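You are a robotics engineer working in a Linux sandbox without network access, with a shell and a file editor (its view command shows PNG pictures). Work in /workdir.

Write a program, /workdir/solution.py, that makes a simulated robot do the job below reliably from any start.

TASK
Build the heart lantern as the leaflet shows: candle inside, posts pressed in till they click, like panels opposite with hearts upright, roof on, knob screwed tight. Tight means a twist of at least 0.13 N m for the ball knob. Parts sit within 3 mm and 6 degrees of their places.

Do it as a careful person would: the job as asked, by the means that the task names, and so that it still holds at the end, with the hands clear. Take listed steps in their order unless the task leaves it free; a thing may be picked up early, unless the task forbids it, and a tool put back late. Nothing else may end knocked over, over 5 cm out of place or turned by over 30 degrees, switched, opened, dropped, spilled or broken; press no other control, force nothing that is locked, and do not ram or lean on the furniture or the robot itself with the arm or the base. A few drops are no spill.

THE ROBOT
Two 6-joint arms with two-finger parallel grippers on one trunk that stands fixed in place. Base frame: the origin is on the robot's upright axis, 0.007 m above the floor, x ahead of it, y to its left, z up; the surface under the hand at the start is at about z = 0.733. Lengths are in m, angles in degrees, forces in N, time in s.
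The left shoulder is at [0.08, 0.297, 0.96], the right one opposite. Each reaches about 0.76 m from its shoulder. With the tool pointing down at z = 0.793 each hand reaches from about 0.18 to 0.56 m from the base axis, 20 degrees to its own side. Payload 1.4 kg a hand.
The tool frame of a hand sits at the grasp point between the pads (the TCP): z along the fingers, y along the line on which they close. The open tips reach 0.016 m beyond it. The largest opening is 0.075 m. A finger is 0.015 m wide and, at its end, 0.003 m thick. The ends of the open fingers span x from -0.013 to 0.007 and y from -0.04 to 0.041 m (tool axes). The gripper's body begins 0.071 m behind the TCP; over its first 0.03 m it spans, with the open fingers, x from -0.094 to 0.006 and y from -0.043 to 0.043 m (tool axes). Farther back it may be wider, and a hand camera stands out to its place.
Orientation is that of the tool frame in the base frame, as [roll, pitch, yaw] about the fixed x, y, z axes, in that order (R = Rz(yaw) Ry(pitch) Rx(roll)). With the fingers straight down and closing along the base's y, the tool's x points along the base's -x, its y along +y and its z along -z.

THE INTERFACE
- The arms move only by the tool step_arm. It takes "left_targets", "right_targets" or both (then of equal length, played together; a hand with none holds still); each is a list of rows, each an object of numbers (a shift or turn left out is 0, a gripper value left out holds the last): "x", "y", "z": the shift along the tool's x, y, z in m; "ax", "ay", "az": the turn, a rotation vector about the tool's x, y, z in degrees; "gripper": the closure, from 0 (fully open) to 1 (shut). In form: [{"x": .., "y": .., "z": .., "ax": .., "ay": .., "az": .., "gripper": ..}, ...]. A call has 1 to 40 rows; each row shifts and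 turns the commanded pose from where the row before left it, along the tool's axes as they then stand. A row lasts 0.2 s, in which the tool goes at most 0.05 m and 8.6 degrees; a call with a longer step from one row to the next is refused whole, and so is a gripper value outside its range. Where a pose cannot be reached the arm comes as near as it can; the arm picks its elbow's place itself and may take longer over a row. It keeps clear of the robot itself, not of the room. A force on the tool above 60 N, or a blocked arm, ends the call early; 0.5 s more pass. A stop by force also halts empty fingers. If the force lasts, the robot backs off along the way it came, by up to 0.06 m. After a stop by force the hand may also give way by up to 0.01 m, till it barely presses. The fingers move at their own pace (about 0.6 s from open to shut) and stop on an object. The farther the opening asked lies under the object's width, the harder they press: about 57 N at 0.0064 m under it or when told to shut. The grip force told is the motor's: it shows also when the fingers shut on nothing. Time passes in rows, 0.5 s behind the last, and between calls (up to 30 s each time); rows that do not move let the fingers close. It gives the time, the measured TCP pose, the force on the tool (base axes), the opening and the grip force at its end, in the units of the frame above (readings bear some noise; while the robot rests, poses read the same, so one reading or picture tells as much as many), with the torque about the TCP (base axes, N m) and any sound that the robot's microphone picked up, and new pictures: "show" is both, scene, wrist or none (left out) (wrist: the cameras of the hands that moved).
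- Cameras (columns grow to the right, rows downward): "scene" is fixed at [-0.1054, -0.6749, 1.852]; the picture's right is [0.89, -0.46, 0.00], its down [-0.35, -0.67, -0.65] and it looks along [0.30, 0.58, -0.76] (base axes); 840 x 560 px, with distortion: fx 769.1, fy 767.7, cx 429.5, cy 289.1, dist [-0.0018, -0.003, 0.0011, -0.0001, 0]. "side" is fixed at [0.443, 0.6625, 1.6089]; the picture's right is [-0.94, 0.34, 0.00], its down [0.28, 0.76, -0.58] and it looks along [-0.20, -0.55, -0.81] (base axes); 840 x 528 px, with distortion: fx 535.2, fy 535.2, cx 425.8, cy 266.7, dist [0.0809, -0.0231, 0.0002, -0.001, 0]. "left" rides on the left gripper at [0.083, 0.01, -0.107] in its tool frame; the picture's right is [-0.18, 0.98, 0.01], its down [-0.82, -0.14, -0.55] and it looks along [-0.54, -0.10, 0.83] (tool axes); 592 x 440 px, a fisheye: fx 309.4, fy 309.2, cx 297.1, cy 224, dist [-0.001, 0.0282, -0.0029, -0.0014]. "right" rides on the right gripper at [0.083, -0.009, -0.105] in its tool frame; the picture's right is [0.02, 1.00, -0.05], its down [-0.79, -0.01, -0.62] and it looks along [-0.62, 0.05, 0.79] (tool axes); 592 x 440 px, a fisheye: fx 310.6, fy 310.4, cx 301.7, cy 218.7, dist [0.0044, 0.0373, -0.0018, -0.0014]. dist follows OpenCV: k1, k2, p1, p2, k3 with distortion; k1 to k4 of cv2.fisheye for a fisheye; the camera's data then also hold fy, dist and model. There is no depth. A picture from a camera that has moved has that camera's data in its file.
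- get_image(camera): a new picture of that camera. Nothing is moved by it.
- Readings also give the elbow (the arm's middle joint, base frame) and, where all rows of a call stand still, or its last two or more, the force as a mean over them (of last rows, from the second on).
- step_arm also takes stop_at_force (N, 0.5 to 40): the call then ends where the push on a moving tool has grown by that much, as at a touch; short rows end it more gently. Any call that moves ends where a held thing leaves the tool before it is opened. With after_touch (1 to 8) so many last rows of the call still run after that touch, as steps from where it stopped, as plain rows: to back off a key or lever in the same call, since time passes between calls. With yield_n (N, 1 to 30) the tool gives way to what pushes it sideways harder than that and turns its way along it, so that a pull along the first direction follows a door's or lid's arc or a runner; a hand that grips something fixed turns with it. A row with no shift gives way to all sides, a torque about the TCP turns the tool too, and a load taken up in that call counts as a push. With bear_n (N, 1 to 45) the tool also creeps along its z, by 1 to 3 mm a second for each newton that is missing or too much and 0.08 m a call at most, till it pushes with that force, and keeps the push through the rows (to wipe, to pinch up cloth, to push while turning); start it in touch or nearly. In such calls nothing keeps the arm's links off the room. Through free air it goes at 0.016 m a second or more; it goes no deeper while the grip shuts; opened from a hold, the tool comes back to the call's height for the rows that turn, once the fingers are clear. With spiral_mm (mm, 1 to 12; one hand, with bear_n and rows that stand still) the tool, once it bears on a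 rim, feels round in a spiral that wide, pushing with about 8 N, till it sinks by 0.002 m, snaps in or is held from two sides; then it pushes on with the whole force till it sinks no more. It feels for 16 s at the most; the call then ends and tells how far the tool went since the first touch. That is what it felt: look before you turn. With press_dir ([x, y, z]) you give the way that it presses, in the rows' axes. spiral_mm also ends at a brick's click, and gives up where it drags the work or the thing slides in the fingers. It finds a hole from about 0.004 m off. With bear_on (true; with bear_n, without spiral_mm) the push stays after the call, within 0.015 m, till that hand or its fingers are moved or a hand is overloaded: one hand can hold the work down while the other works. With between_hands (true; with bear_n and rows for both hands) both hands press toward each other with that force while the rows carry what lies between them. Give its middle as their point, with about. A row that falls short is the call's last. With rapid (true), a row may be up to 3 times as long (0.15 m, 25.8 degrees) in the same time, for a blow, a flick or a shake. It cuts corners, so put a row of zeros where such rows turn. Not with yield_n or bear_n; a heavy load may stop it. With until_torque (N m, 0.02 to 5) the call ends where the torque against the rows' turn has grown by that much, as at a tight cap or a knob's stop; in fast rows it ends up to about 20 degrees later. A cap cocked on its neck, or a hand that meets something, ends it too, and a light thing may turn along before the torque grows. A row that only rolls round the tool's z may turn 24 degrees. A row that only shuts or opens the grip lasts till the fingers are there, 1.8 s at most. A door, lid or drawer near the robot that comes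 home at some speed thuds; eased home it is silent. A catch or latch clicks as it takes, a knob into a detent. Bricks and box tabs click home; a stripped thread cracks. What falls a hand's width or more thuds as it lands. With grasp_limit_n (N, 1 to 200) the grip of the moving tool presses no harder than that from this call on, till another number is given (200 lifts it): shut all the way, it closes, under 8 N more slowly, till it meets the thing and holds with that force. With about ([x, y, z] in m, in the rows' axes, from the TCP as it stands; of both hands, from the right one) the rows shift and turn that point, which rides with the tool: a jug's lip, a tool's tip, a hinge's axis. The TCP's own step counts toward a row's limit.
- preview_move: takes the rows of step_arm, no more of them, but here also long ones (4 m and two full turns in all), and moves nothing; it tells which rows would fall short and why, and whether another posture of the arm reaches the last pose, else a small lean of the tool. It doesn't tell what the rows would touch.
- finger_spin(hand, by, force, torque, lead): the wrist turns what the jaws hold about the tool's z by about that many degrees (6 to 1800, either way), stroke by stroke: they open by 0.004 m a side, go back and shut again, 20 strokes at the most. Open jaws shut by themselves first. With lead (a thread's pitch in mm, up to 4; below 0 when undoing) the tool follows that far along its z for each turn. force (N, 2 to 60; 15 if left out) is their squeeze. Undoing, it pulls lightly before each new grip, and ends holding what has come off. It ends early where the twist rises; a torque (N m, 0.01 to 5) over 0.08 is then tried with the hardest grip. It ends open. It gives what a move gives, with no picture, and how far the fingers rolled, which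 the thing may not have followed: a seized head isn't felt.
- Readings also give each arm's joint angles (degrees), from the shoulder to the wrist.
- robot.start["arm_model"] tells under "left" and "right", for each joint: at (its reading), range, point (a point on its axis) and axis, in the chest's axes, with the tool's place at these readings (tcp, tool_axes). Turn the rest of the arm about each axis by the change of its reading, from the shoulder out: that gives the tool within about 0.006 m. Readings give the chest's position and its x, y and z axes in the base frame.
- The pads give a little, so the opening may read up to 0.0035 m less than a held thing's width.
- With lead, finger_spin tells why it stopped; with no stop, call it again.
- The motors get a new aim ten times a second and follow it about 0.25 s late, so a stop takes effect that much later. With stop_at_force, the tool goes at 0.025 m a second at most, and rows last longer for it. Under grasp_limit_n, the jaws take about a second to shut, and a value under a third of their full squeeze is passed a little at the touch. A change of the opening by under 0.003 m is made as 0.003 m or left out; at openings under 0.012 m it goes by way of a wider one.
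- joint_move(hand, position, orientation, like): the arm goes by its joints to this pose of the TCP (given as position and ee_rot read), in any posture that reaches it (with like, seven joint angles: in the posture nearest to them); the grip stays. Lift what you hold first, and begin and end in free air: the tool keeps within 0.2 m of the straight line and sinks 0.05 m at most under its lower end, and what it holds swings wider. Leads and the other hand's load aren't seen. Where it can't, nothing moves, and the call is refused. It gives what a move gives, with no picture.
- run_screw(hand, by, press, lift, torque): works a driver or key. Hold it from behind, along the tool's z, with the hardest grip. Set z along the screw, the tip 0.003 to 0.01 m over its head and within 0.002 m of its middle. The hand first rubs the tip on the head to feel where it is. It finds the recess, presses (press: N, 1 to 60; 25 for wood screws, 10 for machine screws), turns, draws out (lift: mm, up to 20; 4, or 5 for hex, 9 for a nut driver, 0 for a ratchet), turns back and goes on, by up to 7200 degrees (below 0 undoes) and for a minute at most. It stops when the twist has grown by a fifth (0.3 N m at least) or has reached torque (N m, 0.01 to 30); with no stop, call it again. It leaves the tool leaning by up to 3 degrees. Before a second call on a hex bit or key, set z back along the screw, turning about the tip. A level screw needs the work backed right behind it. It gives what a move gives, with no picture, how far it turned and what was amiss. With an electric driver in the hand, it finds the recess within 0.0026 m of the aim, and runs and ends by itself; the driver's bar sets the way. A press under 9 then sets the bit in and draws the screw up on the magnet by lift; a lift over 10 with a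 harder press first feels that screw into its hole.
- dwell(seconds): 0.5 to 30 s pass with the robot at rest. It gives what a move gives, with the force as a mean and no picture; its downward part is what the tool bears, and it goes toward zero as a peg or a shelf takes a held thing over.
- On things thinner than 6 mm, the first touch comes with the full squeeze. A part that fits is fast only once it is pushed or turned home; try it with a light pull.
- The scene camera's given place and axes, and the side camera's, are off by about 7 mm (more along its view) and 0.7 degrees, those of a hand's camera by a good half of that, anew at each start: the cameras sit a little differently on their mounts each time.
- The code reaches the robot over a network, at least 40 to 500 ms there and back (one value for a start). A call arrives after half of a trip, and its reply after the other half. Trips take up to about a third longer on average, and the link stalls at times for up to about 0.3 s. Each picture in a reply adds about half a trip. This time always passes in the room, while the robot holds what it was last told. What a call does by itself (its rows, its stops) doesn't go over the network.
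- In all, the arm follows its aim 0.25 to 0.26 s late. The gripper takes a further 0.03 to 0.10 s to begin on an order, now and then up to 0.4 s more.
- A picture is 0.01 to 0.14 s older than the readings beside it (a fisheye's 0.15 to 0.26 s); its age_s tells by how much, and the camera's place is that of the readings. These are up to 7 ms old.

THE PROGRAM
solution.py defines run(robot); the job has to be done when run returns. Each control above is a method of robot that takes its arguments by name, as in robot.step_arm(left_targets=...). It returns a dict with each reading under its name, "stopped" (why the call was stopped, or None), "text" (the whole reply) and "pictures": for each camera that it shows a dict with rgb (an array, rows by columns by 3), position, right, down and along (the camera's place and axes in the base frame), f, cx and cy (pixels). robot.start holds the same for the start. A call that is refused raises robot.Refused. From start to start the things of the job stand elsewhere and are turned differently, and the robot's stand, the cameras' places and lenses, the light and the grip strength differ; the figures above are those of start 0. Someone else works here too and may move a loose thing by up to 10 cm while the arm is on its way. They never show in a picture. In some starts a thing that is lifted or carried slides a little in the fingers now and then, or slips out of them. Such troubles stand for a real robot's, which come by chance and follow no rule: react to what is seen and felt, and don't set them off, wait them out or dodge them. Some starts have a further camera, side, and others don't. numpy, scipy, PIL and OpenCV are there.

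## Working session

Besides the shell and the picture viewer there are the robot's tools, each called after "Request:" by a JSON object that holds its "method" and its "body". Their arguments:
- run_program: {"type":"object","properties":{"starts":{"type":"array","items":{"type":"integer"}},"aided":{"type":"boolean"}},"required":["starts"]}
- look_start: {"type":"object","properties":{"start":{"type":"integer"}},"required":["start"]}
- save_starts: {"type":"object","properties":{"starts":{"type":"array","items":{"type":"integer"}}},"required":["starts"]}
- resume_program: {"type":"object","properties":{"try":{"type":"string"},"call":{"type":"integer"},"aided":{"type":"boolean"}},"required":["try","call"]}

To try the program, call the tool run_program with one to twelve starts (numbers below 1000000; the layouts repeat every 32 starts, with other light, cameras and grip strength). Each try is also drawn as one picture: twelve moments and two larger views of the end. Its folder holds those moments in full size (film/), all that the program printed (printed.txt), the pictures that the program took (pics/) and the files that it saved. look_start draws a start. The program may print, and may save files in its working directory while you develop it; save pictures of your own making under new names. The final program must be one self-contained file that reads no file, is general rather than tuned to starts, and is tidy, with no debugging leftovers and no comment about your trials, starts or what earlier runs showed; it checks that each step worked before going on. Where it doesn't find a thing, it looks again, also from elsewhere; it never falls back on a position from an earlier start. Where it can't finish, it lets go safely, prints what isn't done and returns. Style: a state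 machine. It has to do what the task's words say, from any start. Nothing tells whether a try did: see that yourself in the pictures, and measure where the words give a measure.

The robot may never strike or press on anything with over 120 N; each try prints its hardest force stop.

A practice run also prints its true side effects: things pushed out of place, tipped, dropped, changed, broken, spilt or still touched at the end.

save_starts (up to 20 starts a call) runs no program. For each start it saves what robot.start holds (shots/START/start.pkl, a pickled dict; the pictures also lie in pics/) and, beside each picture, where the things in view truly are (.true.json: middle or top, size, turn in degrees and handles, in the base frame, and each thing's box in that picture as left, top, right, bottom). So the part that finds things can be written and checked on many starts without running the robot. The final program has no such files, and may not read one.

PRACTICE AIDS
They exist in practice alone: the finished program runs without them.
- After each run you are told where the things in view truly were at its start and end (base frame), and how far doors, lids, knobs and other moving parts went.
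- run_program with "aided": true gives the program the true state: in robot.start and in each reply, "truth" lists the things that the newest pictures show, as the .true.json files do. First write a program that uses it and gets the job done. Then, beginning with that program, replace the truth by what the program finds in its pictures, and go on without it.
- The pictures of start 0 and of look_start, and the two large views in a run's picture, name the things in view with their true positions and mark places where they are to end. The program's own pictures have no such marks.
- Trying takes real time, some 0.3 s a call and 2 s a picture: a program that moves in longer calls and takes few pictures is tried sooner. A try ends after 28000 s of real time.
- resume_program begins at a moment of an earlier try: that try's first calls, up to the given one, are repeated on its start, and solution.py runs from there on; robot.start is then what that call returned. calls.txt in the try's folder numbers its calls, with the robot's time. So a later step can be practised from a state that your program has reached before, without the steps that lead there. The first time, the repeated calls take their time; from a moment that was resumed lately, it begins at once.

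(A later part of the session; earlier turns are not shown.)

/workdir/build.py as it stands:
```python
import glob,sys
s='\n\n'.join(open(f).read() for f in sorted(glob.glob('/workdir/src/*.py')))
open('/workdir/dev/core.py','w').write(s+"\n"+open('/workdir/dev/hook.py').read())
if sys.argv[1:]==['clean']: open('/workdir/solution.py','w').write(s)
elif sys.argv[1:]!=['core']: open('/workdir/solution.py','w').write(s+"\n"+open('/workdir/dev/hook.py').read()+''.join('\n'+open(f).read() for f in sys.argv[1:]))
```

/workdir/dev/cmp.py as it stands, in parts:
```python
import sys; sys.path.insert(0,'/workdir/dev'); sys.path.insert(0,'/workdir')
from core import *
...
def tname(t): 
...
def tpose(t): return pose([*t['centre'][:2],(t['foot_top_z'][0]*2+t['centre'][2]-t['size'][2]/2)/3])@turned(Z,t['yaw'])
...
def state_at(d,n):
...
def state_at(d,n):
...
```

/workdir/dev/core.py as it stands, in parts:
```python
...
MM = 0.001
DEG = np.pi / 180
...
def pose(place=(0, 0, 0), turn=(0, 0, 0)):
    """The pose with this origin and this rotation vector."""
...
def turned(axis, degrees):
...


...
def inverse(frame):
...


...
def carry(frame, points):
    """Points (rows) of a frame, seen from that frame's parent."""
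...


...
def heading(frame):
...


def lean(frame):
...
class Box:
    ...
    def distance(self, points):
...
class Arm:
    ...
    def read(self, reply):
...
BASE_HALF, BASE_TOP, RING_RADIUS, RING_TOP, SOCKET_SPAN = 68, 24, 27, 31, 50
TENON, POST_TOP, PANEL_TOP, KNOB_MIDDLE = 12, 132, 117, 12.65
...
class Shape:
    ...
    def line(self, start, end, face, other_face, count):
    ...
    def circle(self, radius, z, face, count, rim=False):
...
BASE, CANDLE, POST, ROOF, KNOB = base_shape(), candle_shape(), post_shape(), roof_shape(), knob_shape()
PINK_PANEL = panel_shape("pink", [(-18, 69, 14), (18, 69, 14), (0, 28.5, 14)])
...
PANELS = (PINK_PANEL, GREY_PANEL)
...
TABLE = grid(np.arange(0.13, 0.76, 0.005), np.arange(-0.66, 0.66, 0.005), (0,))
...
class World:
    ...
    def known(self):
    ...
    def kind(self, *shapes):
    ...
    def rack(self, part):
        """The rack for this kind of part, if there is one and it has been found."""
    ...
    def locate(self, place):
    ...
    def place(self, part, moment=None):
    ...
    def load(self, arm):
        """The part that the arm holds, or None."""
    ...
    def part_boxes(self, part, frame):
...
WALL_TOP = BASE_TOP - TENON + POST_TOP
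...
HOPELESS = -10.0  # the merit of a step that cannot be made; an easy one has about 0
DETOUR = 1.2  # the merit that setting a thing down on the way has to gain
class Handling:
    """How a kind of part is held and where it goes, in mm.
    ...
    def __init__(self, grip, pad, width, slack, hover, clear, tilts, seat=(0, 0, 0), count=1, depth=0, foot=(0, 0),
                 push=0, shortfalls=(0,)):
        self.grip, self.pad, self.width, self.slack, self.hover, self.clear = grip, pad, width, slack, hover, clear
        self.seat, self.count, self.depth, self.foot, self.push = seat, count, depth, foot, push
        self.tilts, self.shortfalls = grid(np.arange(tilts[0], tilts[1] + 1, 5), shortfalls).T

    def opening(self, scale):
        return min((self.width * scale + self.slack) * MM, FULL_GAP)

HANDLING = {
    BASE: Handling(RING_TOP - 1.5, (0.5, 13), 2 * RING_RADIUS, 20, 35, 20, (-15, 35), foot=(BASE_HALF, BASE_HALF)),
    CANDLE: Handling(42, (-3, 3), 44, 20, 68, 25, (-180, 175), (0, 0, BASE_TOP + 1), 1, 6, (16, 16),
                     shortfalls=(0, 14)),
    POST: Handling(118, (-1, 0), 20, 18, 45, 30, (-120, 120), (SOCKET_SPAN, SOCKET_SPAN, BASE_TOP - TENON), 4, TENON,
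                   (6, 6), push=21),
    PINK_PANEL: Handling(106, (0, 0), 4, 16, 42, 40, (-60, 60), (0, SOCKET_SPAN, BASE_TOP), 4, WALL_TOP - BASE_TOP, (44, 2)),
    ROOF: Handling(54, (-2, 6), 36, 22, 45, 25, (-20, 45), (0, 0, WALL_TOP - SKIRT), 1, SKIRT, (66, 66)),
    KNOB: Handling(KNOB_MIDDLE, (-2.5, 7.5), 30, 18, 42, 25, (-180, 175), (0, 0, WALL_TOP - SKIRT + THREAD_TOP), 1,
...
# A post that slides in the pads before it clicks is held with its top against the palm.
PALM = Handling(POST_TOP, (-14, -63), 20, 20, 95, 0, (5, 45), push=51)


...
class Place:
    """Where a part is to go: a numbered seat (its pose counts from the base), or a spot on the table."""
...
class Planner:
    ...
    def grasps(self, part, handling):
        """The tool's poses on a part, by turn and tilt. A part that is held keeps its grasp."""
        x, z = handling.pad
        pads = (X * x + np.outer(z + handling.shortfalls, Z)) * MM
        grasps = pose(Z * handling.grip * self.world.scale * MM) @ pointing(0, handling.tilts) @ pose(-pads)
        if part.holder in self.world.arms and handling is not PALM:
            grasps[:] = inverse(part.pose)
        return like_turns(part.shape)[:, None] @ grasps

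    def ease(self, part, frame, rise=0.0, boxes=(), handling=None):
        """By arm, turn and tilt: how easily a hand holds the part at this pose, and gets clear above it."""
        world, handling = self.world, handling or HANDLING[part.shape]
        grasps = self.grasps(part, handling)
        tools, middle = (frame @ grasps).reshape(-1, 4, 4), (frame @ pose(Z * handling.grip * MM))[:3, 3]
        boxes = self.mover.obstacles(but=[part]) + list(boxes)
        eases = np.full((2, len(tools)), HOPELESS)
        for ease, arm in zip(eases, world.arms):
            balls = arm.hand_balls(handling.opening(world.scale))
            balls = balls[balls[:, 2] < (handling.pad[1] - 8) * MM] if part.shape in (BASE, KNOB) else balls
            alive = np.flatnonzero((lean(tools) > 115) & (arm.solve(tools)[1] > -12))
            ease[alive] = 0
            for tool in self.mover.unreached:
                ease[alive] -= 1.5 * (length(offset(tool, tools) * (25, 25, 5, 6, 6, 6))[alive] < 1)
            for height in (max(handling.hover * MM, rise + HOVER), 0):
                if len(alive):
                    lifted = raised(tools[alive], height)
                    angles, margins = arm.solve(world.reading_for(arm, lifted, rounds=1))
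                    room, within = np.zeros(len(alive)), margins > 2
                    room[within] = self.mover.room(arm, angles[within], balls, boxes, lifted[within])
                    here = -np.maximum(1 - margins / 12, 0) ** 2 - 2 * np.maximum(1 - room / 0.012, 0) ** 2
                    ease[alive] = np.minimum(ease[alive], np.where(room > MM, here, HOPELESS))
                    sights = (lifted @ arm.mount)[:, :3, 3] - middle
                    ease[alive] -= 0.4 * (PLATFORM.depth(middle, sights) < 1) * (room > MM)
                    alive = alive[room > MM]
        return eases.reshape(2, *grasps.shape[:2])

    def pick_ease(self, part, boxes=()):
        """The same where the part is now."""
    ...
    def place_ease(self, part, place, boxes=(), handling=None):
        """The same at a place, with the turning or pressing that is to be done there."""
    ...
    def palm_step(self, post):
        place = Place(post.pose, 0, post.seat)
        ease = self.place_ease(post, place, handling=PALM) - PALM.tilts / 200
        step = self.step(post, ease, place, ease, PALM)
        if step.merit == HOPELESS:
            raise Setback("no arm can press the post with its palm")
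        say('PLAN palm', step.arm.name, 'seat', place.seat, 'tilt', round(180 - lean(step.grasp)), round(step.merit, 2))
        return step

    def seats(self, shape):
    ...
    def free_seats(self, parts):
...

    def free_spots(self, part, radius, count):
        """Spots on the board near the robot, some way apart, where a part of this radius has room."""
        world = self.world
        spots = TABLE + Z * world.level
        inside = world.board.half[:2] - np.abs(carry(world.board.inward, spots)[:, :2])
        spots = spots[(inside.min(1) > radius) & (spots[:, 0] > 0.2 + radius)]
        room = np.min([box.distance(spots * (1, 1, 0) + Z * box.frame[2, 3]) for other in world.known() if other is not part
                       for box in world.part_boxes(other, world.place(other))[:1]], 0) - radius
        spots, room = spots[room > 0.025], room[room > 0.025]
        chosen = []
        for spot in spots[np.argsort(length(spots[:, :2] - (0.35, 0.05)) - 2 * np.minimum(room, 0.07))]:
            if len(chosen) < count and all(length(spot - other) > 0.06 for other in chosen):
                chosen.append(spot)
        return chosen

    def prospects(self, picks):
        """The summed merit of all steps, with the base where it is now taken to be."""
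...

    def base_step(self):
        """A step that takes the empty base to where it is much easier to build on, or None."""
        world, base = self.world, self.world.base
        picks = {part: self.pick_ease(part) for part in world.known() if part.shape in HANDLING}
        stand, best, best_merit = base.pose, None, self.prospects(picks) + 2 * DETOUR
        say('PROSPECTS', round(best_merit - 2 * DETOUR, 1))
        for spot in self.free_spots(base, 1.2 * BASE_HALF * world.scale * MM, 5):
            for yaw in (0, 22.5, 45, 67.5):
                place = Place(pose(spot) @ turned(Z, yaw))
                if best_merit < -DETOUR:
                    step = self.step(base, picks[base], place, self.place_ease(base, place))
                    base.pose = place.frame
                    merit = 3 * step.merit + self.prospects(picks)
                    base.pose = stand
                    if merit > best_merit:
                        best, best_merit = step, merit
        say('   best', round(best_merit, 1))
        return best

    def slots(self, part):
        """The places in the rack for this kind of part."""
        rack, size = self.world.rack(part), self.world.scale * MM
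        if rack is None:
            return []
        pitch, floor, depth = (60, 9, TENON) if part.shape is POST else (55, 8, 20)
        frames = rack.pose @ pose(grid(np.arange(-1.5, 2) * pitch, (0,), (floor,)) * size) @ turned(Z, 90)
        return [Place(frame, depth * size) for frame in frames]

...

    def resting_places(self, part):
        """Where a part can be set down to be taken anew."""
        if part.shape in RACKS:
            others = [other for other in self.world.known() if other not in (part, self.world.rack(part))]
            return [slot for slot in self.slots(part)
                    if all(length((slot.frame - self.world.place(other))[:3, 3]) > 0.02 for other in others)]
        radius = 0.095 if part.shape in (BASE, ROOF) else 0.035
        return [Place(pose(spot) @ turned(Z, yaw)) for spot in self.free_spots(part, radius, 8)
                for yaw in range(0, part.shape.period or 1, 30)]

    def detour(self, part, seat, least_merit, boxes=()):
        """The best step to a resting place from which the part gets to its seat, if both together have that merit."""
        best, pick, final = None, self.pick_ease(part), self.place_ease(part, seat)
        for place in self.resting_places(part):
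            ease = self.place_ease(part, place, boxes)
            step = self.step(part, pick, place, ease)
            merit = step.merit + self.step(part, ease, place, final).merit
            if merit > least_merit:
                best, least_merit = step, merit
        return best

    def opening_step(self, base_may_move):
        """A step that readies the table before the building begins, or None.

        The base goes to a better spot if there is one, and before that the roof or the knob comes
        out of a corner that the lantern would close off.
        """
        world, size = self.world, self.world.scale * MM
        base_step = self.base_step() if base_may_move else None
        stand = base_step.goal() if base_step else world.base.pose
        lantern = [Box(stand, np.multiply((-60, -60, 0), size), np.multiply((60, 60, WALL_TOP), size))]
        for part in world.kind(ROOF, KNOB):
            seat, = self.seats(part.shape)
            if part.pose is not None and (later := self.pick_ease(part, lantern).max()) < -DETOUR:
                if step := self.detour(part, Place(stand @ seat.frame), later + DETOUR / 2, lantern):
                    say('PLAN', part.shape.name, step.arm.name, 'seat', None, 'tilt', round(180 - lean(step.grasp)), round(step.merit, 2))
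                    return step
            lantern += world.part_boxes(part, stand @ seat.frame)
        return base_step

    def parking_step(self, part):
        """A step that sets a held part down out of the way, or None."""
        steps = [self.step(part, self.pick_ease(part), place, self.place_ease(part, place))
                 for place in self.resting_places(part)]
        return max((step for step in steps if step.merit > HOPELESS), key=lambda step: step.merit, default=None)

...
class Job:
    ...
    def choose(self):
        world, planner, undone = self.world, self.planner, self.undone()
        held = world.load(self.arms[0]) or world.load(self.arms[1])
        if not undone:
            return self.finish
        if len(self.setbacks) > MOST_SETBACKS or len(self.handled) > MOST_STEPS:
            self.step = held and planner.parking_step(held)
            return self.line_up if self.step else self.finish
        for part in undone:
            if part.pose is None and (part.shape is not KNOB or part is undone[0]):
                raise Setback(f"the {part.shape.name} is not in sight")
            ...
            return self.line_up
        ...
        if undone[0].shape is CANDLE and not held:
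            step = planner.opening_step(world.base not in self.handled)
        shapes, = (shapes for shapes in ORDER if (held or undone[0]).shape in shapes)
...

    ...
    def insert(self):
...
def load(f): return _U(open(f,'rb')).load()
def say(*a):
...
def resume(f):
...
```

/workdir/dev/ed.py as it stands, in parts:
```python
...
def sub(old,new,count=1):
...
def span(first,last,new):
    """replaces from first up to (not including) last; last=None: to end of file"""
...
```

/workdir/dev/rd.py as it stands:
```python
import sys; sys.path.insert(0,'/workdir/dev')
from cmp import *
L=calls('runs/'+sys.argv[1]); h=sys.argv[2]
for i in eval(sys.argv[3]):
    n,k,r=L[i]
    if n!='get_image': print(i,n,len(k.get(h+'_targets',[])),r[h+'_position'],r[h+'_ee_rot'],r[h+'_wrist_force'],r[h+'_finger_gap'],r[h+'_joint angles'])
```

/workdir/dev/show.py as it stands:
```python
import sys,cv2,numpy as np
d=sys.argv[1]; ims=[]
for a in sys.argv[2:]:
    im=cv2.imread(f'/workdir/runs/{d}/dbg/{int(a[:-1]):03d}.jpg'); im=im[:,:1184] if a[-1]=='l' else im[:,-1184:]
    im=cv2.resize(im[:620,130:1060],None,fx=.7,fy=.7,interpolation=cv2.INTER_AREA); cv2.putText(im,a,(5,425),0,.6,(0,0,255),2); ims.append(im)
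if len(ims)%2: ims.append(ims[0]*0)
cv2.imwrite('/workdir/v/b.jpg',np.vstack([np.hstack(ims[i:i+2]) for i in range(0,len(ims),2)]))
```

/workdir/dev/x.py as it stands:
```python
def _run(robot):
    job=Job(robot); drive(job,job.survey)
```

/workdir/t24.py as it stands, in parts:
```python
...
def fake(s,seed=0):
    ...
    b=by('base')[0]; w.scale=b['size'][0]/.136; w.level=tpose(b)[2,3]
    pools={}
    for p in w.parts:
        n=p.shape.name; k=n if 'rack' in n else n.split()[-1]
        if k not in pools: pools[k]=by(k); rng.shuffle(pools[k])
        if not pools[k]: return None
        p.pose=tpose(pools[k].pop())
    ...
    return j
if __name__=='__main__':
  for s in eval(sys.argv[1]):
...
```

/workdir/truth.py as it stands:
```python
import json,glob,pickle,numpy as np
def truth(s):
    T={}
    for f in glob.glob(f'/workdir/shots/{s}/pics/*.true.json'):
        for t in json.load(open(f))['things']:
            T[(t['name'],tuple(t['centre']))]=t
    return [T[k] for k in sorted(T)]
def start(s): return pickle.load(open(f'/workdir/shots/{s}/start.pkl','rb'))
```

```bash
cd /workdir && export OMP_NUM_THREADS=1 OPENBLAS_NUM_THREADS=1 && cat > t30.py <<'E'
import sys; sys.path.insert(0,'/workdir/dev')
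from cmp import *
def draw(tr,title,extra=()):
    W,H=330,200; im=np.full((H,W,3),255,np.uint8); k=290
    px=lambda p:(int((W/2-p[1]*k)*16),int((H-(p[0]-.1)*k)*16))
    col={'board':(230,200,200),'base':(0,120,200),'candle':(0,200,200),'post':(0,60,120),'panel':(200,0,200),'roof':(100,100,100),'knob':(0,0,255)}
    for t in sorted(tr,key=lambda t:-t['size'][0]*t['size'][1]):
        n=tname(t); c=carry(tpose(t),np.array([(1,1,0),(1,-1,0),(-1,-1,0),(-1,1,0)])*np.r_[t['size'][:2],0]/2)
        if n in('candle','knob'): cv2.circle(im,px(t['centre']),int(t['size'][0]/2*k*16),col[n],-1,cv2.LINE_AA,4)
        else: cv2.polylines(im,[np.array([px(p) for p in c])],True,col.get(n,(0,160,0)),1,cv2.LINE_AA,4)
    cv2.line(im,px((.164,.41)),px((.164,-.41)),(0,0,0),1,8,4)
    cv2.putText(im,title,(3,14),0,.5,(0,0,0),1); return im
if __name__=='__main__':
    ims=[draw(truth(s),str(s)) for s in range(32)]
    cv2.imwrite('v/lay.png',np.vstack([np.hstack(ims[i:i+4]) for i in range(0,32,4)]))
E
python3 t30.py
```

```text
Traceback (most recent call last):
  File "/workdir/t30.py", line 14, in <module>
    ims=[draw(truth(s),str(s)) for s in range(32)]
         ~~~~^^^^^^^^^^^^^^^^^
  File "/workdir/t30.py", line 7, in draw
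    for t in sorted(tr,key=lambda t:-t['size'][0]*t['size'][1]):
             ~~~~~~^^^^^^^^^^^^^^^^^^^^^^^^^^^^^^^^^^^^^^^^^^^^
  File "/workdir/t30.py", line 7, in <lambda>
    for t in sorted(tr,key=lambda t:-t['size'][0]*t['size'][1]):
                                     ~^^^^^^^^
KeyError: 'size'
```

```bash
cd /workdir && export OMP_NUM_THREADS=1 OPENBLAS_NUM_THREADS=1 && sed -i "s/for t in sorted(tr,key/for t in sorted([t for t in tr if 'size' in t],key/" t30.py && python3 t30.py && ls -la v/lay.png
```

```text
-rw-r--r-- 1 agent agent 521377 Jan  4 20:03 v/lay.png
```

View /workdir/v/lay.png

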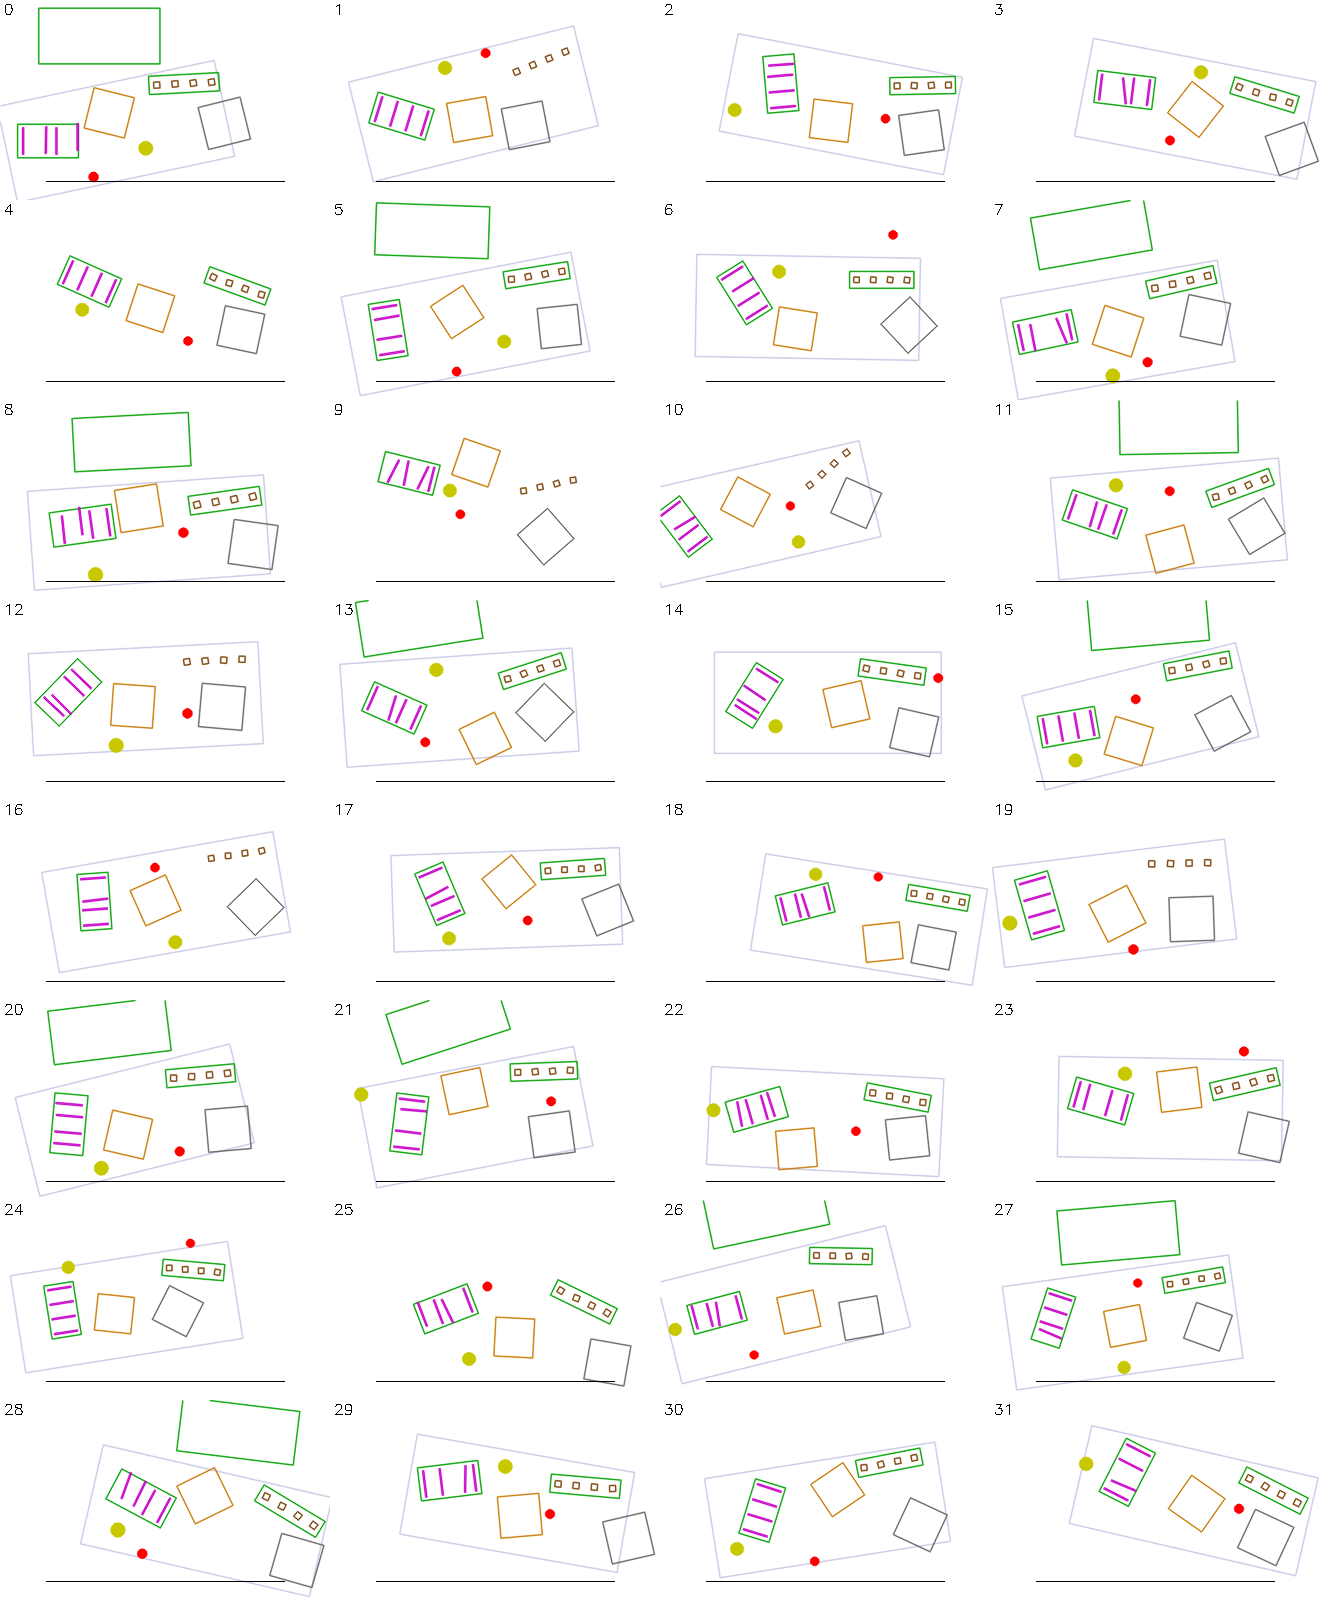

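```bash
cd /workdir && export OMP_NUM_THREADS=1 OPENBLAS_NUM_THREADS=1; awk '$1>=286 && $1<=342' runs/031_start1004/dbg.txt | cut -c1-220; python3 dev/rd.py 031_start1004 left "range(294,308)" | cut -c1-120
```

```text
286   look base [0.85 0] [-0.3 -0.2 0 0 0 0.2] post [0.89 0] [0 0 -0.3 0.3 -0.1 0.4] al [0.75 0.13] [0.78 0.09] 
286    SITS [0.08 0.19 0.05 0.18 0.11 0.5]
288 STATE choose
288 PLAN grey panel left seat 0 tilt 30 -0.95
288 STATE reach
293   look panel rack [0.92 0] [0 -0.2 0.1 0 0 -0.2] grey panel [0.97 0] [0 0.1 0 0 0 -0.2] al [0.78 0.12] [0.89 0] 
293 STATE take
300   look panel rack [0.86 0] [0 0.7 0 0 0 0.1] grey panel [0.97 0] [0 0.2 0 0 0 0] al [0.8 0.15] [0.89 0.08] 
300    slip [-0.9 1. -0.5 -0.3 -0.2 -0.2]
301    gap 0.0033 4.2 55.0
305   look panel rack [0.47 0.32 0.28 4.] [0.2 -0.1 0 0 0 0.1] grey panel [0.98 0] [0.3 0 -0.2 0.1 0.2 0.1] al [0.38 0.11] [0.89 0] 
305   odd [('grey panel', 93, np.float64(0.25))]
305 STATE line_up
310   look base [0.86 0] [-0.1 0.5 -0.1 0 0 0] grey panel [0.96 0] [0.5 -0.3 0.5 0.2 0.3 0.2] al [0.75 0] [0.7 0.07] 
310   odd [('grey panel', 170, np.float64(0.12))]
315   look base [0.87 0] [0 -0.1 0 0 0 0] grey panel [0.94 0] [0.1 0 0 0 0 0] al [0.77 0] [0.72 0.15] 
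315   odd [('grey panel', 170, np.float64(0.13))]
315 STATE insert
316    PECK [-1.3 0.8 -10.3 0.6 0.7 0.2]
317    down [-0.2 0.4 0.1 0 -0.1 0]
317 STATE release
323   look base [0.87 0] [0.2 0.2 0 0 0 0] grey panel [0.82 0.83 0.67 4.] [-0.2 -0.2 -0.4 -0.2 0 0.2] al [0.77 0] [0.72 0.12] 
323   odd [('grey panel', 113, np.float64(0.1))]
323    SITS [0.02 0.06 -0.1 -0.15 0.24 0.1]
325 STATE choose
325 PLAN pink panel left seat 1 tilt 35 -0.17
325 STATE reach
330   look panel rack [0.5 0.49 0.3 4.] [-0.5 -0.2 0 0 0 -0.2] pink panel [0.89 0] [-0.1 -0.1 0 0.2 0 0] al [0.46 0.13] [0.89 0.07] 
330   odd [('grey panel', 78, np.float64(0.24))]
330 STATE take
336   look panel rack [0.48 0.41 0.31 4.] [-0.2 1. 0 0 0 0.2] pink panel [0.92 0] [0 0.1 0 -0.1 0 -0.1] al [0.36 0.14] [0.9 0] 
336   odd [('pink panel', 60, np.float64(0.27)), ('grey panel', 86, np.float64(0.16))]
336    slip [-2.2 0.6 -1.2 0.1 -0.3 -0.4]
337    gap 0.0033 4.2 55.0
341   look panel rack [0.39 0.33 0.3 12.] [0 0 0 0 0 0] pink panel [0.93 0] [0 0 0 0 0 0] al [0.31 0] [0.89 0] MISSING
341   odd [('grey panel', 82, np.float64(0.15))]
341 SETBACK the panel rack is not where it was
341 STATE recover
294 step_arm 1 [0.4219, 0.3855, 0.9135] [178.0, 29.9, -136.5] [-0.7, 0.2, 0.1] 0.0204 [-8.6, 9.9, 0.0, 110.7, 35.2, 108.
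295 step_arm 15 [0.4229, 0.3856, 0.9132] [178.0, 30.3, -136.8] [-1.2, 0.1, -0.9] 0.0204 [-8.5, 9.8, 0.0, 111.0, 34.6, 10
296 step_arm 6 [0.4244, 0.385, 0.8743] [178.2, 30.5, -136.6] [2.3, 0.9, 1.4] 0.0204 [-8.4, 13.1, 0.0, 116.5, 25.6, 108.4
297 step_arm 15 [0.4237, 0.3854, 0.8712] [178.3, 30.2, -136.8] [-0.5, -0.5, 0.0] 0.0204 [-8.6, 13.4, 0.0, 116.9, 25.1, 1
298 dwell 0 [0.4238, 0.3854, 0.8712] [178.3, 30.2, -136.7] [0.9, 0.1, 1.0] 0.0204 [-8.6, 13.4, 0.0, 116.9, 25.1, 108.1, 
301 step_arm 3 [0.4238, 0.3854, 0.8712] [178.3, 30.2, -136.8] [0.9, 0.3, 0.1] 0.0033 [-8.6, 13.4, 0.0, 116.9, 25.1, 108.
302 step_arm 10 [0.4223, 0.3848, 0.9081] [177.9, 29.7, -137.0] [1.2, -0.7, -1.0] 0.0033 [-8.5, 10.5, 0.0, 111.2, 34.3, 1
303 dwell 0 [0.4222, 0.385, 0.9079] [177.8, 29.7, -137.0] [0.0, 0.0, -1.9] 0.0033 [-8.6, 10.5, 0.0, 111.2, 34.3, 108.1, 
306 step_arm 29 [0.3782, 0.0004, 1.0421] [179.3, 29.6, 176.7] [-0.9, 2.3, -2.0] 0.0033 [47.5, 27.0, 0.0, 57.7, 73.5, 110
307 step_arm 0 [0.3782, 0.0004, 1.0422] [179.4, 29.6, 176.7] [-0.7, 1.9, -1.4] 0.0033 [47.5, 27.0, 0.0, 57.7, 73.5, 110.
```

```bash
cd /workdir && python3 dev/show.py 031_start1004 293l 300l 305l 330l
```

```text
(no output)
```

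View /workdir/v/b.jpg

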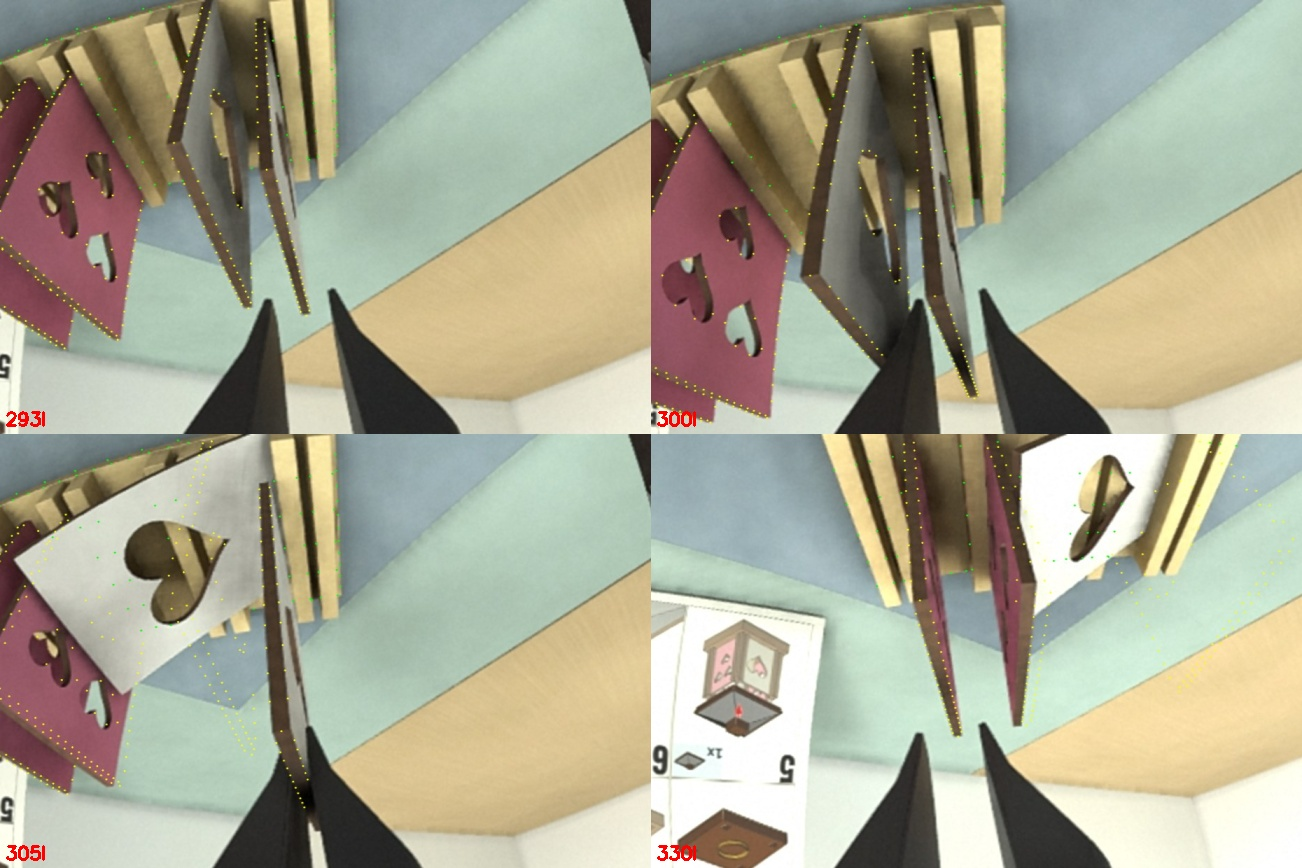

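```bash
cd /workdir && export OMP_NUM_THREADS=1 OPENBLAS_NUM_THREADS=1 && python3 - <<'E'
import sys; sys.path.insert(0,'/workdir/dev')
from cmp import *
j=state_at('runs/031_start4',414); w=j.world; pl=j.planner
j=load(sorted(glob.glob('runs/031_start4/st/415_choose*'))[0]); w=j.world; pl=j.planner
parts=w.kind(*PANELS)
print(HANDLING[PINK_PANEL].tilts[::2])
for p in parts:
    print(p.shape.name,p.seat,w.place(p)[:3,3],heading(w.place(p)))
    if p.seat is None: print(pl.pick_ease(p).max(1)[:,::2])
for s in pl.free_seats(parts):
    f=w.locate(s); print('seat',s.seat,f[:3,3],heading(f)); print(pl.place_ease(parts[0],s).max(1)[:,::2])
j=state_at('runs/031_start1004',290); w=j.world
r=w.rack(w.kind(*PANELS)[0])
for p in w.kind(*PANELS): print(p.shape.name,p.pose[:3,3]/MM,heading(p.pose),lean(p.pose))
E
```

```text
[-60. -50. -40. -30. -20. -10.   0.  10.  20.  30.  40.  50.  60.]
pink panel None [0.48 0.19 0.77] 156.21778641334865
[[-10.   -10.   -10.   -10.   -10.   -10.    -0.11  -0.    -0.    -0.    -0.    -0.    -0.  ]
 [-10.   -10.   -10.   -10.   -10.   -10.   -10.   -10.   -10.   -10.   -10.   -10.   -10.  ]]
grey panel 1 [0.35 0.04 0.78] 146.41023252426197
pink panel None [0.54 0.34 0.77] 156.40895725590588
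[[-10. -10. -10. -10. -10. -10. -10. -10.  -0.  -0.  -0.  -0.  -0.]
 [-10. -10. -10. -10. -10. -10. -10. -10. -10. -10. -10. -10. -10.]]
grey panel 3 [0.4  0.12 0.78] 146.54854909132646
seat 0 [0.33 0.1  0.78] 56.623978916320155
[[-10.   -10.   -10.   -10.   -10.   -10.   -10.   -10.   -10.   -10.   -10.   -10.   -10.  ]
 [-10.   -10.   -10.   -10.   -10.   -10.   -10.   -10.   -10.    -0.    -0.    -0.21  -1.06]]
seat 2 [0.41 0.05 0.78] -123.37602108367986
[[-10.   -10.   -10.   -10.   -10.   -10.   -10.   -10.   -10.   -10.   -10.   -10.   -10.  ]
 [-10.   -10.   -10.   -10.   -10.   -10.   -10.   -10.   -10.    -0.34  -0.    -0.2   -1.04]]
pink panel [-29.26  -0.68   8.89] -90.08722555008538 0.09201627429068467
grey panel [69.82 -2.6   9.5 ] -87.92982421389509 0.3174750371595682
pink panel [-64.79  -0.4    9.24] -89.72151438033849 0.16149582498255083
grey panel [45.69 12.42  9.03] -90.18335297450952 0.21011097533646383
```

```bash
cd /workdir && export OMP_NUM_THREADS=1 OPENBLAS_NUM_THREADS=1 && cp -r src v/src_ctx5 && cat dev/ed.py && cat > /tmp/e.py <<'E'
from ed import *
sub('''        self.grip, self.pad, self.width, self.slack, self.hover, self.clear = grip, pad, width, slack, hover, clear
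''','''        self.grip, self.width, self.slack, self.hover, self.clear = grip, width, slack, hover, clear
''')
sub('''shortfalls).T

    def opening''','''shortfalls).T
        self.pads = (np.outer(pad[0], X) + np.outer(pad[1] + self.shortfalls, Z)) * MM

    def opening''')
sub('''    PINK_PANEL: Handling(106, (0, 0), 4, 16, 42, 40, (-60, 60), (0, SOCKET_SPAN, BASE_TOP), 4, WALL_TOP - BASE_TOP, (44, 2)),
''','''    PINK_PANEL: Handling(106, (0, 0), 4, 12, 42, 40, (-60, 60), (0, SOCKET_SPAN, BASE_TOP), 4, WALL_TOP - BASE_TOP,
                         (44, 2), shortfalls=(0, 8)),
''')
sub('''PALM = Handling(POST_TOP, (-14, -63), 20, 20, 95, 0, (5, 45), push=51)
''','''PALM_TILTS = np.arange(5, 46, 5) * DEG
PALM = Handling(POST_TOP, (-8 - 36 * np.tan(PALM_TILTS), 10 * np.sin(PALM_TILTS) - 63), 20, 20, 95, 0, (5, 45), push=51)
''')
sub('''        x, z = handling.pad
        pads = (X * x + np.outer(z + handling.shortfalls, Z)) * MM
''','')
sub("@ pose(-pads)","@ pose(-handling.pads)")
sub("balls[:, 2] < (handling.pad[1] - 8) * MM]","balls[:, 2] < handling.pads[0, 2] - 8 * MM]")
sub("- PALM.tilts / 200","- (PALM.tilts / 50) ** 2")
sub("planner.opening_step(world.base not in self.handled)","planner.opening_step(self.handled.count(world.base) < 3)")
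E
PYTHONPATH=dev python3 /tmp/e.py; cat > dev/x5.py <<'E'
def _run(robot):
    job=resume('/workdir/runs/031_start1001/st/170_choose.pkl'); s=job.choose
    for k in range(5): say('STATE',s.__name__); s=s()
E
python3 build.py dev/x5.py; grep -n "^ *170\b" runs/031_start1001/calls.txt | cut -c1-200
```

```text
import glob
def sub(old,new,count=1):
    hits=[(f,open(f).read()) for f in glob.glob('/workdir/src/*.py')]; hits=[(f,s) for f,s in hits if old in s]
    n=sum(s.count(old) for f,s in hits)
    if n==0 or (count and n!=count): print('!! matches',n,':',old[:80]); return
    for f,s in hits: open(f,'w').write(s.replace(old,new))
def span(first,last,new):
    """replaces from first up to (not including) last; last=None: to end of file"""
    hits=[(f,open(f).read()) for f in glob.glob('/workdir/src/*.py')]; hits=[(f,s) for f,s in hits if first in s]
    if len(hits)!=1 or hits[0][1].count(first)!=1: print('!! span',first[:80]); return
    f,s=hits[0]; a=s.index(first); b=s.index(last,a+len(first)) if last else len(s); open(f,'w').write(s[:a]+new+s[b:])
170:170 326.8 s step_arm
```

Request:
{"method": "resume_program", "body": {"try": "031_start1001", "call": 170}}

```text
start 1001: the program ran to its end; ended at 377 s after 31 calls; force stops 0; side effects: none; picture: runs/032_start1001/film.png
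truly, at the start (base frame, m): lantern base middle [0.575, 0.067, 0.762], turned 161.0 degrees; flameless candle middle [0.479, 0.157, 0.786], turned 4.0 degrees; lantern panel middle [0.546, 0.352, 0.811], turned 153.0 degrees; lantern panel middle [0.518, 0.221, 0.811], turned -14.0 degrees; lantern panel middle [0.523, 0.25, 0.811], turned 154.0 degrees; lantern panel middle [0.539, 0.308, 0.811], turned -11.0 degrees; lantern roof middle [0.32, -0.173, 0.781], turned -139.0 degrees; lantern post middle [0.478, -0.097, 0.819], turned -84.0 degrees; lantern post middle [0.491, -0.154, 0.819], turned -167.0 degrees; lantern post middle [0.503, -0.211, 0.819], turned 18.0 degrees; lantern post middle [0.515, -0.268, 0.819], turned -82.0 degrees; ball knob middle [0.397, 0.121, 0.76], turned 152.0 degrees; post rack middle [0.497, -0.183, 0.757], turned -78.0 degrees; lantern project board middle [0.47, 0.069, 0.742], turned -103.0 degrees; panel rack middle [0.538, 0.298, 0.76], turned 76.0 degrees
truly, at the end (base frame, m): lantern base middle [0.521, 0.04, 0.762], turned -179.0 degrees; flameless candle middle [0.522, 0.04, 0.81], turned -112.0 degrees; lantern panel middle [0.546, 0.352, 0.811], turned 153.0 degrees; lantern panel middle [0.518, 0.221, 0.811], turned -14.0 degrees; lantern panel middle [0.523, 0.25, 0.811], turned 154.0 degrees; lantern panel middle [0.539, 0.308, 0.811], turned -11.0 degrees; lantern roof middle [0.32, -0.173, 0.781], turned -139.0 degrees; lantern post middle [0.569, 0.089, 0.822], turned 2.0 degrees; lantern post middle [0.491, -0.154, 0.819], turned -167.0 degrees; lantern post middle [0.503, -0.211, 0.819], turned 18.0 degrees; lantern post middle [0.515, -0.268, 0.819], turned -82.0 degrees; ball knob middle [0.397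, 0.121, 0.76], turned 152.0 degrees; panel rack middle [0.538, 0.298, 0.76], turned 76.0 degrees; post rack middle [0.497, -0.182, 0.757], turned -78.0 degrees; pink t-shirt middle [0.309, -0.772, 0.766], its own corners (two of the hem, then the upper outer ends) [[0.252, -0.739, 0.74], [0.259, -0.83, 0.74], [0.282, -0.864, 0.739], [0.286, -0.681, 0.739]], the middle of its top edge [0.401, -0.816, 0.74], 20% lying open
```

```bash
cd /workdir && cut -c1-170 runs/032_start1001/dbg.txt
```

```text
170 STATE choose
170 PLAN palm left seat 3 tilt 35 -1.1
170 STATE reach
175   look base [0.95 0] [0.2 0.1 0 0 0 0.1] post [0.95 0] [0 0 -0.1 0 0 1.1] al [0.85 0] [0.72 0.11] 
175 STATE take
181   look base [0.78 0.82 0.53 4.] [-0.6 -0.1 0 0 0 -0.2] post [0.86 0] [0 -0.3 0.1 0 0 0.3] al [0.75 0.17] [0.72 0] 
181    slip [-0.2 -0.3 -1.4 0.2 0 0.3]
182    gap 0.0185 19.4 53.6
182 STATE press
183        6 [0.7 -0.6 5.7] [-1.5 0.3 -1.4 0.1 0.3 -0.2]
184        9 [3.3 -0.9 10.8] [-1.8 0.7 -2. 0.1 0.3 -0.2]
185        12 [-3.2 1.3 10.3] [-2.5 1.6 -2.8 0.2 0.6 -0.1]
186        15 [-1.5 1.3 14.5] [-3.8 1.5 -3.5 0.4 1.2 -0.1]
187        18 [-0.1 0.1 18.7] [-5.1 0.7 -4.1 0.5 1.2 -0.2]
188        21 [-2.1 1. 19.9] [-5.2 2.8 -5. 0.5 1.3 0]
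189        24 [-1. 1.1 22.7] [-6.7 3.6 -7. 0.8 2.1 -0.1]
190        27 [-2. 0 24.3] [-8.6 5.2 -12.5 0.9 2.3 -0.1]
191        30 [3.8 -0.6 27.7] [-9.7 4.3 -12.9 1.1 2.6 -0.2]
192 SOUND heard: snap
192        33 [-4.1 0.7 30] [-10.3 5.3 -14.6 1.1 2.6 -0.1]
192    pressed 33 True
193 STATE release
199   look base [0.98 0] [0.5 0.2 0 0 0 0.1] post [0.97 0] [-0.3 0.2 -1.1 -0.3 0.1 0.5] al [0.83 0.14] [0.76 0.14] 
199    SITS [-0.16 0.13 -1.17 -0.27 0.13 1.88]
```

```bash
cd /workdir && export OMP_NUM_THREADS=1 OPENBLAS_NUM_THREADS=1 && cat > /tmp/e.py <<'E'
from ed import *
span('    def free_spots(self','        spots, room = spots[room','''    def free_spots(self, parts, radius, count, boxes=()):
        """Spots on the board near the robot, some way apart, with this much room from the boxes and all other parts."""
        world = self.world
        spots = TABLE + Z * world.level
        inside = world.board.half[:2] - np.abs(carry(world.board.inward, spots)[:, :2])
        spots = spots[(inside.min(1) > radius) & (spots[:, 0] > 0.2 + radius)]
        boxes = [*boxes] + [world.part_boxes(other, world.place(other))[0] for other in world.known() if other not in parts]
        room = np.min([box.distance(spots * (1, 1, 0) + Z * box.frame[2, 3]) for box in boxes], 0) - radius
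''')
span('    def base_step(self','    def slots(','''    def base_step(self):
        """A step that takes the empty base to where it is much easier to build on, or None. The knob may have to give way."""
        world, base, (knob,) = self.world, self.world.base, self.world.kind(KNOB)
        picks = {part: self.pick_ease(part) for part in world.known() if part.shape in HANDLING}
        best, best_merit = None, self.prospects(picks) + 2 * DETOUR
        say('PROSPECTS', round(best_merit - 2 * DETOUR, 1))
        radius, poses = 1.2 * BASE_HALF * world.scale * MM, (base.pose, knob.pose)
        spots = [(spot, 0) for spot in self.free_spots([base], radius, 5)]
        spots += [(spot, 2 * DETOUR) for spot in self.free_spots([base, knob], radius, 2)]
        for (spot, cost), yaw in itertools.product(spots, (0, 22.5, 45, 67.5)):
            if best_merit < -DETOUR - cost:
                place = Place(pose(spot) @ turned(Z, yaw))
                base.pose, knob.pose = place.frame, None
                step = self.step(base, picks[base], place, self.place_ease(base, place))
                merit = 3 * step.merit + self.prospects(picks) - cost
                if merit > best_merit:
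                    best, best_merit = step, merit
        base.pose, knob.pose = poses
        say('   best', round(best_merit, 1))
        return best

''')
sub('''    def resting_places(self, part):''','''    def resting_places(self, part, boxes=()):''')
sub("self.free_spots(part, radius, 8)","self.free_spots([part], radius, 8, boxes)")
sub('''        for place in self.resting_places(part):
            ease''','''        for place in self.resting_places(part, boxes):
            ease''')
span('        for part in world.kind(ROOF, KNOB):\n            seat, = self.seats','    def parking_step','''        for part in world.kind(ROOF, KNOB):
            seat, = self.seats(part.shape)
            if part.pose is not None:
                in_the_way = base_step and lantern[0].distance(world.place(part)[None, :3, 3]) < 0.035
                later = HOPELESS if in_the_way else self.pick_ease(part, lantern).max()
                step = later < -DETOUR and self.detour(part, Place(stand @ seat.frame), later + DETOUR / 2, lantern)
                if step or in_the_way:
                    step and say('PLAN', part.shape.name, step.arm.name, 'seat', None, 'tilt', round(180 - lean(step.grasp)), round(step.merit, 2))
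                    return step
            lantern += world.part_boxes(part, stand @ seat.frame)
        return base_step

''')
E
PYTHONPATH=dev python3 /tmp/e.py; python3 build.py core; cat truth.py | head -30; python3 - <<'E'
import sys; sys.path.insert(0,'/workdir/dev')
from cmp import *
for s in (0,2,3,5,6,7):
    tr=truth(s); bd=[t for t in tr if tname(t)=='board'][0]; pr=[t for t in tr if tname(t)=='post rack'][0]
    print(s,bd['size'],bd['foot_top_z'],(inverse(tpose(bd))@tpose(pr))[:3,3],pr['yaw']-bd['yaw'],pr['size'][0]/.23)
E
```

```text
import json,glob,pickle,numpy as np
def truth(s):
    T={}
    for f in glob.glob(f'/workdir/shots/{s}/pics/*.true.json'):
        for t in json.load(open(f))['things']:
            T[(t['name'],tuple(t['centre']))]=t
    return [T[k] for k in sorted(T)]
def start(s): return pickle.load(open(f'/workdir/shots/{s}/start.pkl','rb'))
0 [0.765, 0.338, 0.009] [0.733, 0.741] [0.26 0.11 0.01] 171.0 1.0521739130434782
2 [0.788, 0.342, 0.009] [0.749, 0.758] [0.26 0.12 0.01] 192.0 0.9826086956521739
3 [0.781, 0.343, 0.008] [0.741, 0.75] [0.23 0.09 0.01] 174.0 1.008695652173913
5 [0.807, 0.347, 0.009] [0.746, 0.755] [0.27 0.12 0.01] -2.0 0.9782608695652174
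6 [0.771, 0.352, 0.009] [0.735, 0.744] [0.25 0.1  0.01] 1.0 0.9652173913043478
7 [0.759, 0.355, 0.008] [0.731, 0.74] [0.24 0.12 0.01] 183.0 1.034782608695652
```

```bash
cd /workdir && export OMP_NUM_THREADS=1 OPENBLAS_NUM_THREADS=1 && python3 - <<'E'
s=open('t24.py').read()
s=s.replace("    pools={}\n","""    pools={}
    P=np.array([t['centre'] for t in by('post')]); P=P[np.argsort(-P[:,1])]; yaw=np.arctan2(*(P[-1]-P[0])[1::-1])/DEG; c=P.mean(0)
    if not by('post rack'): tr.append(dict(name='post rack',centre=[c[0],c[1],w.level+.0105],size=[.23,.06,.021],foot_top_z=[w.level,0],yaw=yaw))
    if not by('board'): tr.append(dict(name='board',centre=(pose(c)@turned(Z,yaw)@pose((-.25,-.105,0)))[:3,3],size=[.78,.345,.009],yaw=yaw))
""")
open('t24.py','w').write(s)
E
(python3 t24.py "range(0,16)" 1 > /tmp/a.txt 2>&1 &  python3 t24.py "range(16,32)" 1 > /tmp/b.txt 2>&1; wait); cat /tmp/a.txt /tmp/b.txt
```

```text
0 MOVEknob[0.18 0.25]>[ 0.36 -0.02] MOVEbase[0.4  0.19]>[0.4  0.17] l5 l5 l5 l5
1 l5 l5 l5 l5
2 r5 l10 l5 r5
3 r10 r5 r5 r5 paR40(-1.0)
4 MOVEbase[0.42 0.05]>[0.4  0.05] l20 l5 l5 l5
5 l10 l5 l5 l5 RELAY-knL-10
6 l5 l5 l5 l5
7 MOVEbase[0.34 0.13]>[0.36 0.13] caR40(-1.2) l5 l5 l5 l5
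8 caL-10(-2.8) l20 l5 l5 l5
9 MOVEbase[0.57 0.07]>[0.33 0.28] l5 l5 l5 l5
10 l5 l5 l5 l5
11 MOVEbase[ 0.28 -0.05]>[ 0.31 -0.02] r5 l5 l5 l5
12 MOVEbase[0.43 0.11]>[0.37 0.05] l5 l15 l5 l5
13 l5 l5 l5 l5
14 r25 r5 r20 r5 paR55(-2.8)
15 l5 l5 l5 r5
16 MOVEbase[0.45 0.03]>[0.42 0.06] l10 l20 l5 l5
17 MOVEbase[ 0.51 -0.05]>[0.45 0.  ] l20 r20 l5 r5 paL50(-0.8)
18 r5 r5 r5 r40(-1.6)
19 l5 l10 l5 l5
20 l5 l5 l5 l5 RELAY-paL15 paL40(-1.1)
21 MOVEbase[0.48 0.11]>[0.35 0.05] l5 l5 l5 r5
22 MOVEbase[0.28 0.1 ]>[0.35 0.03] r10 l5 l5 l5
23 MOVEbase[ 0.48 -0.08]>[ 0.33 -0.04] l10 l5 r5 r5
24 l5 l5 l5 l5 paL35(-0.7) RELAY-knR40
25 r5 l5 r5 r5
26 l5 l5 l10 l5
27 l5 l5 l5 l5
28 MOVEbase[ 0.46 -0.14]>[ 0.29 -0.13] r10 r5 r5 r5
29 MOVEknob[ 0.4  -0.19]>[0.35 0.09] r5 r15 r5 r5
30 MOVEbase[ 0.48 -0.04]>[0.4  0.01] l10 l5 r5 r10
31 r15 r5 r5 r5 paR55(-1.1) paR60(-2.1)
```

```bash
cd /workdir && python3 build.py dev/x.py
```

```text
(no output)
```

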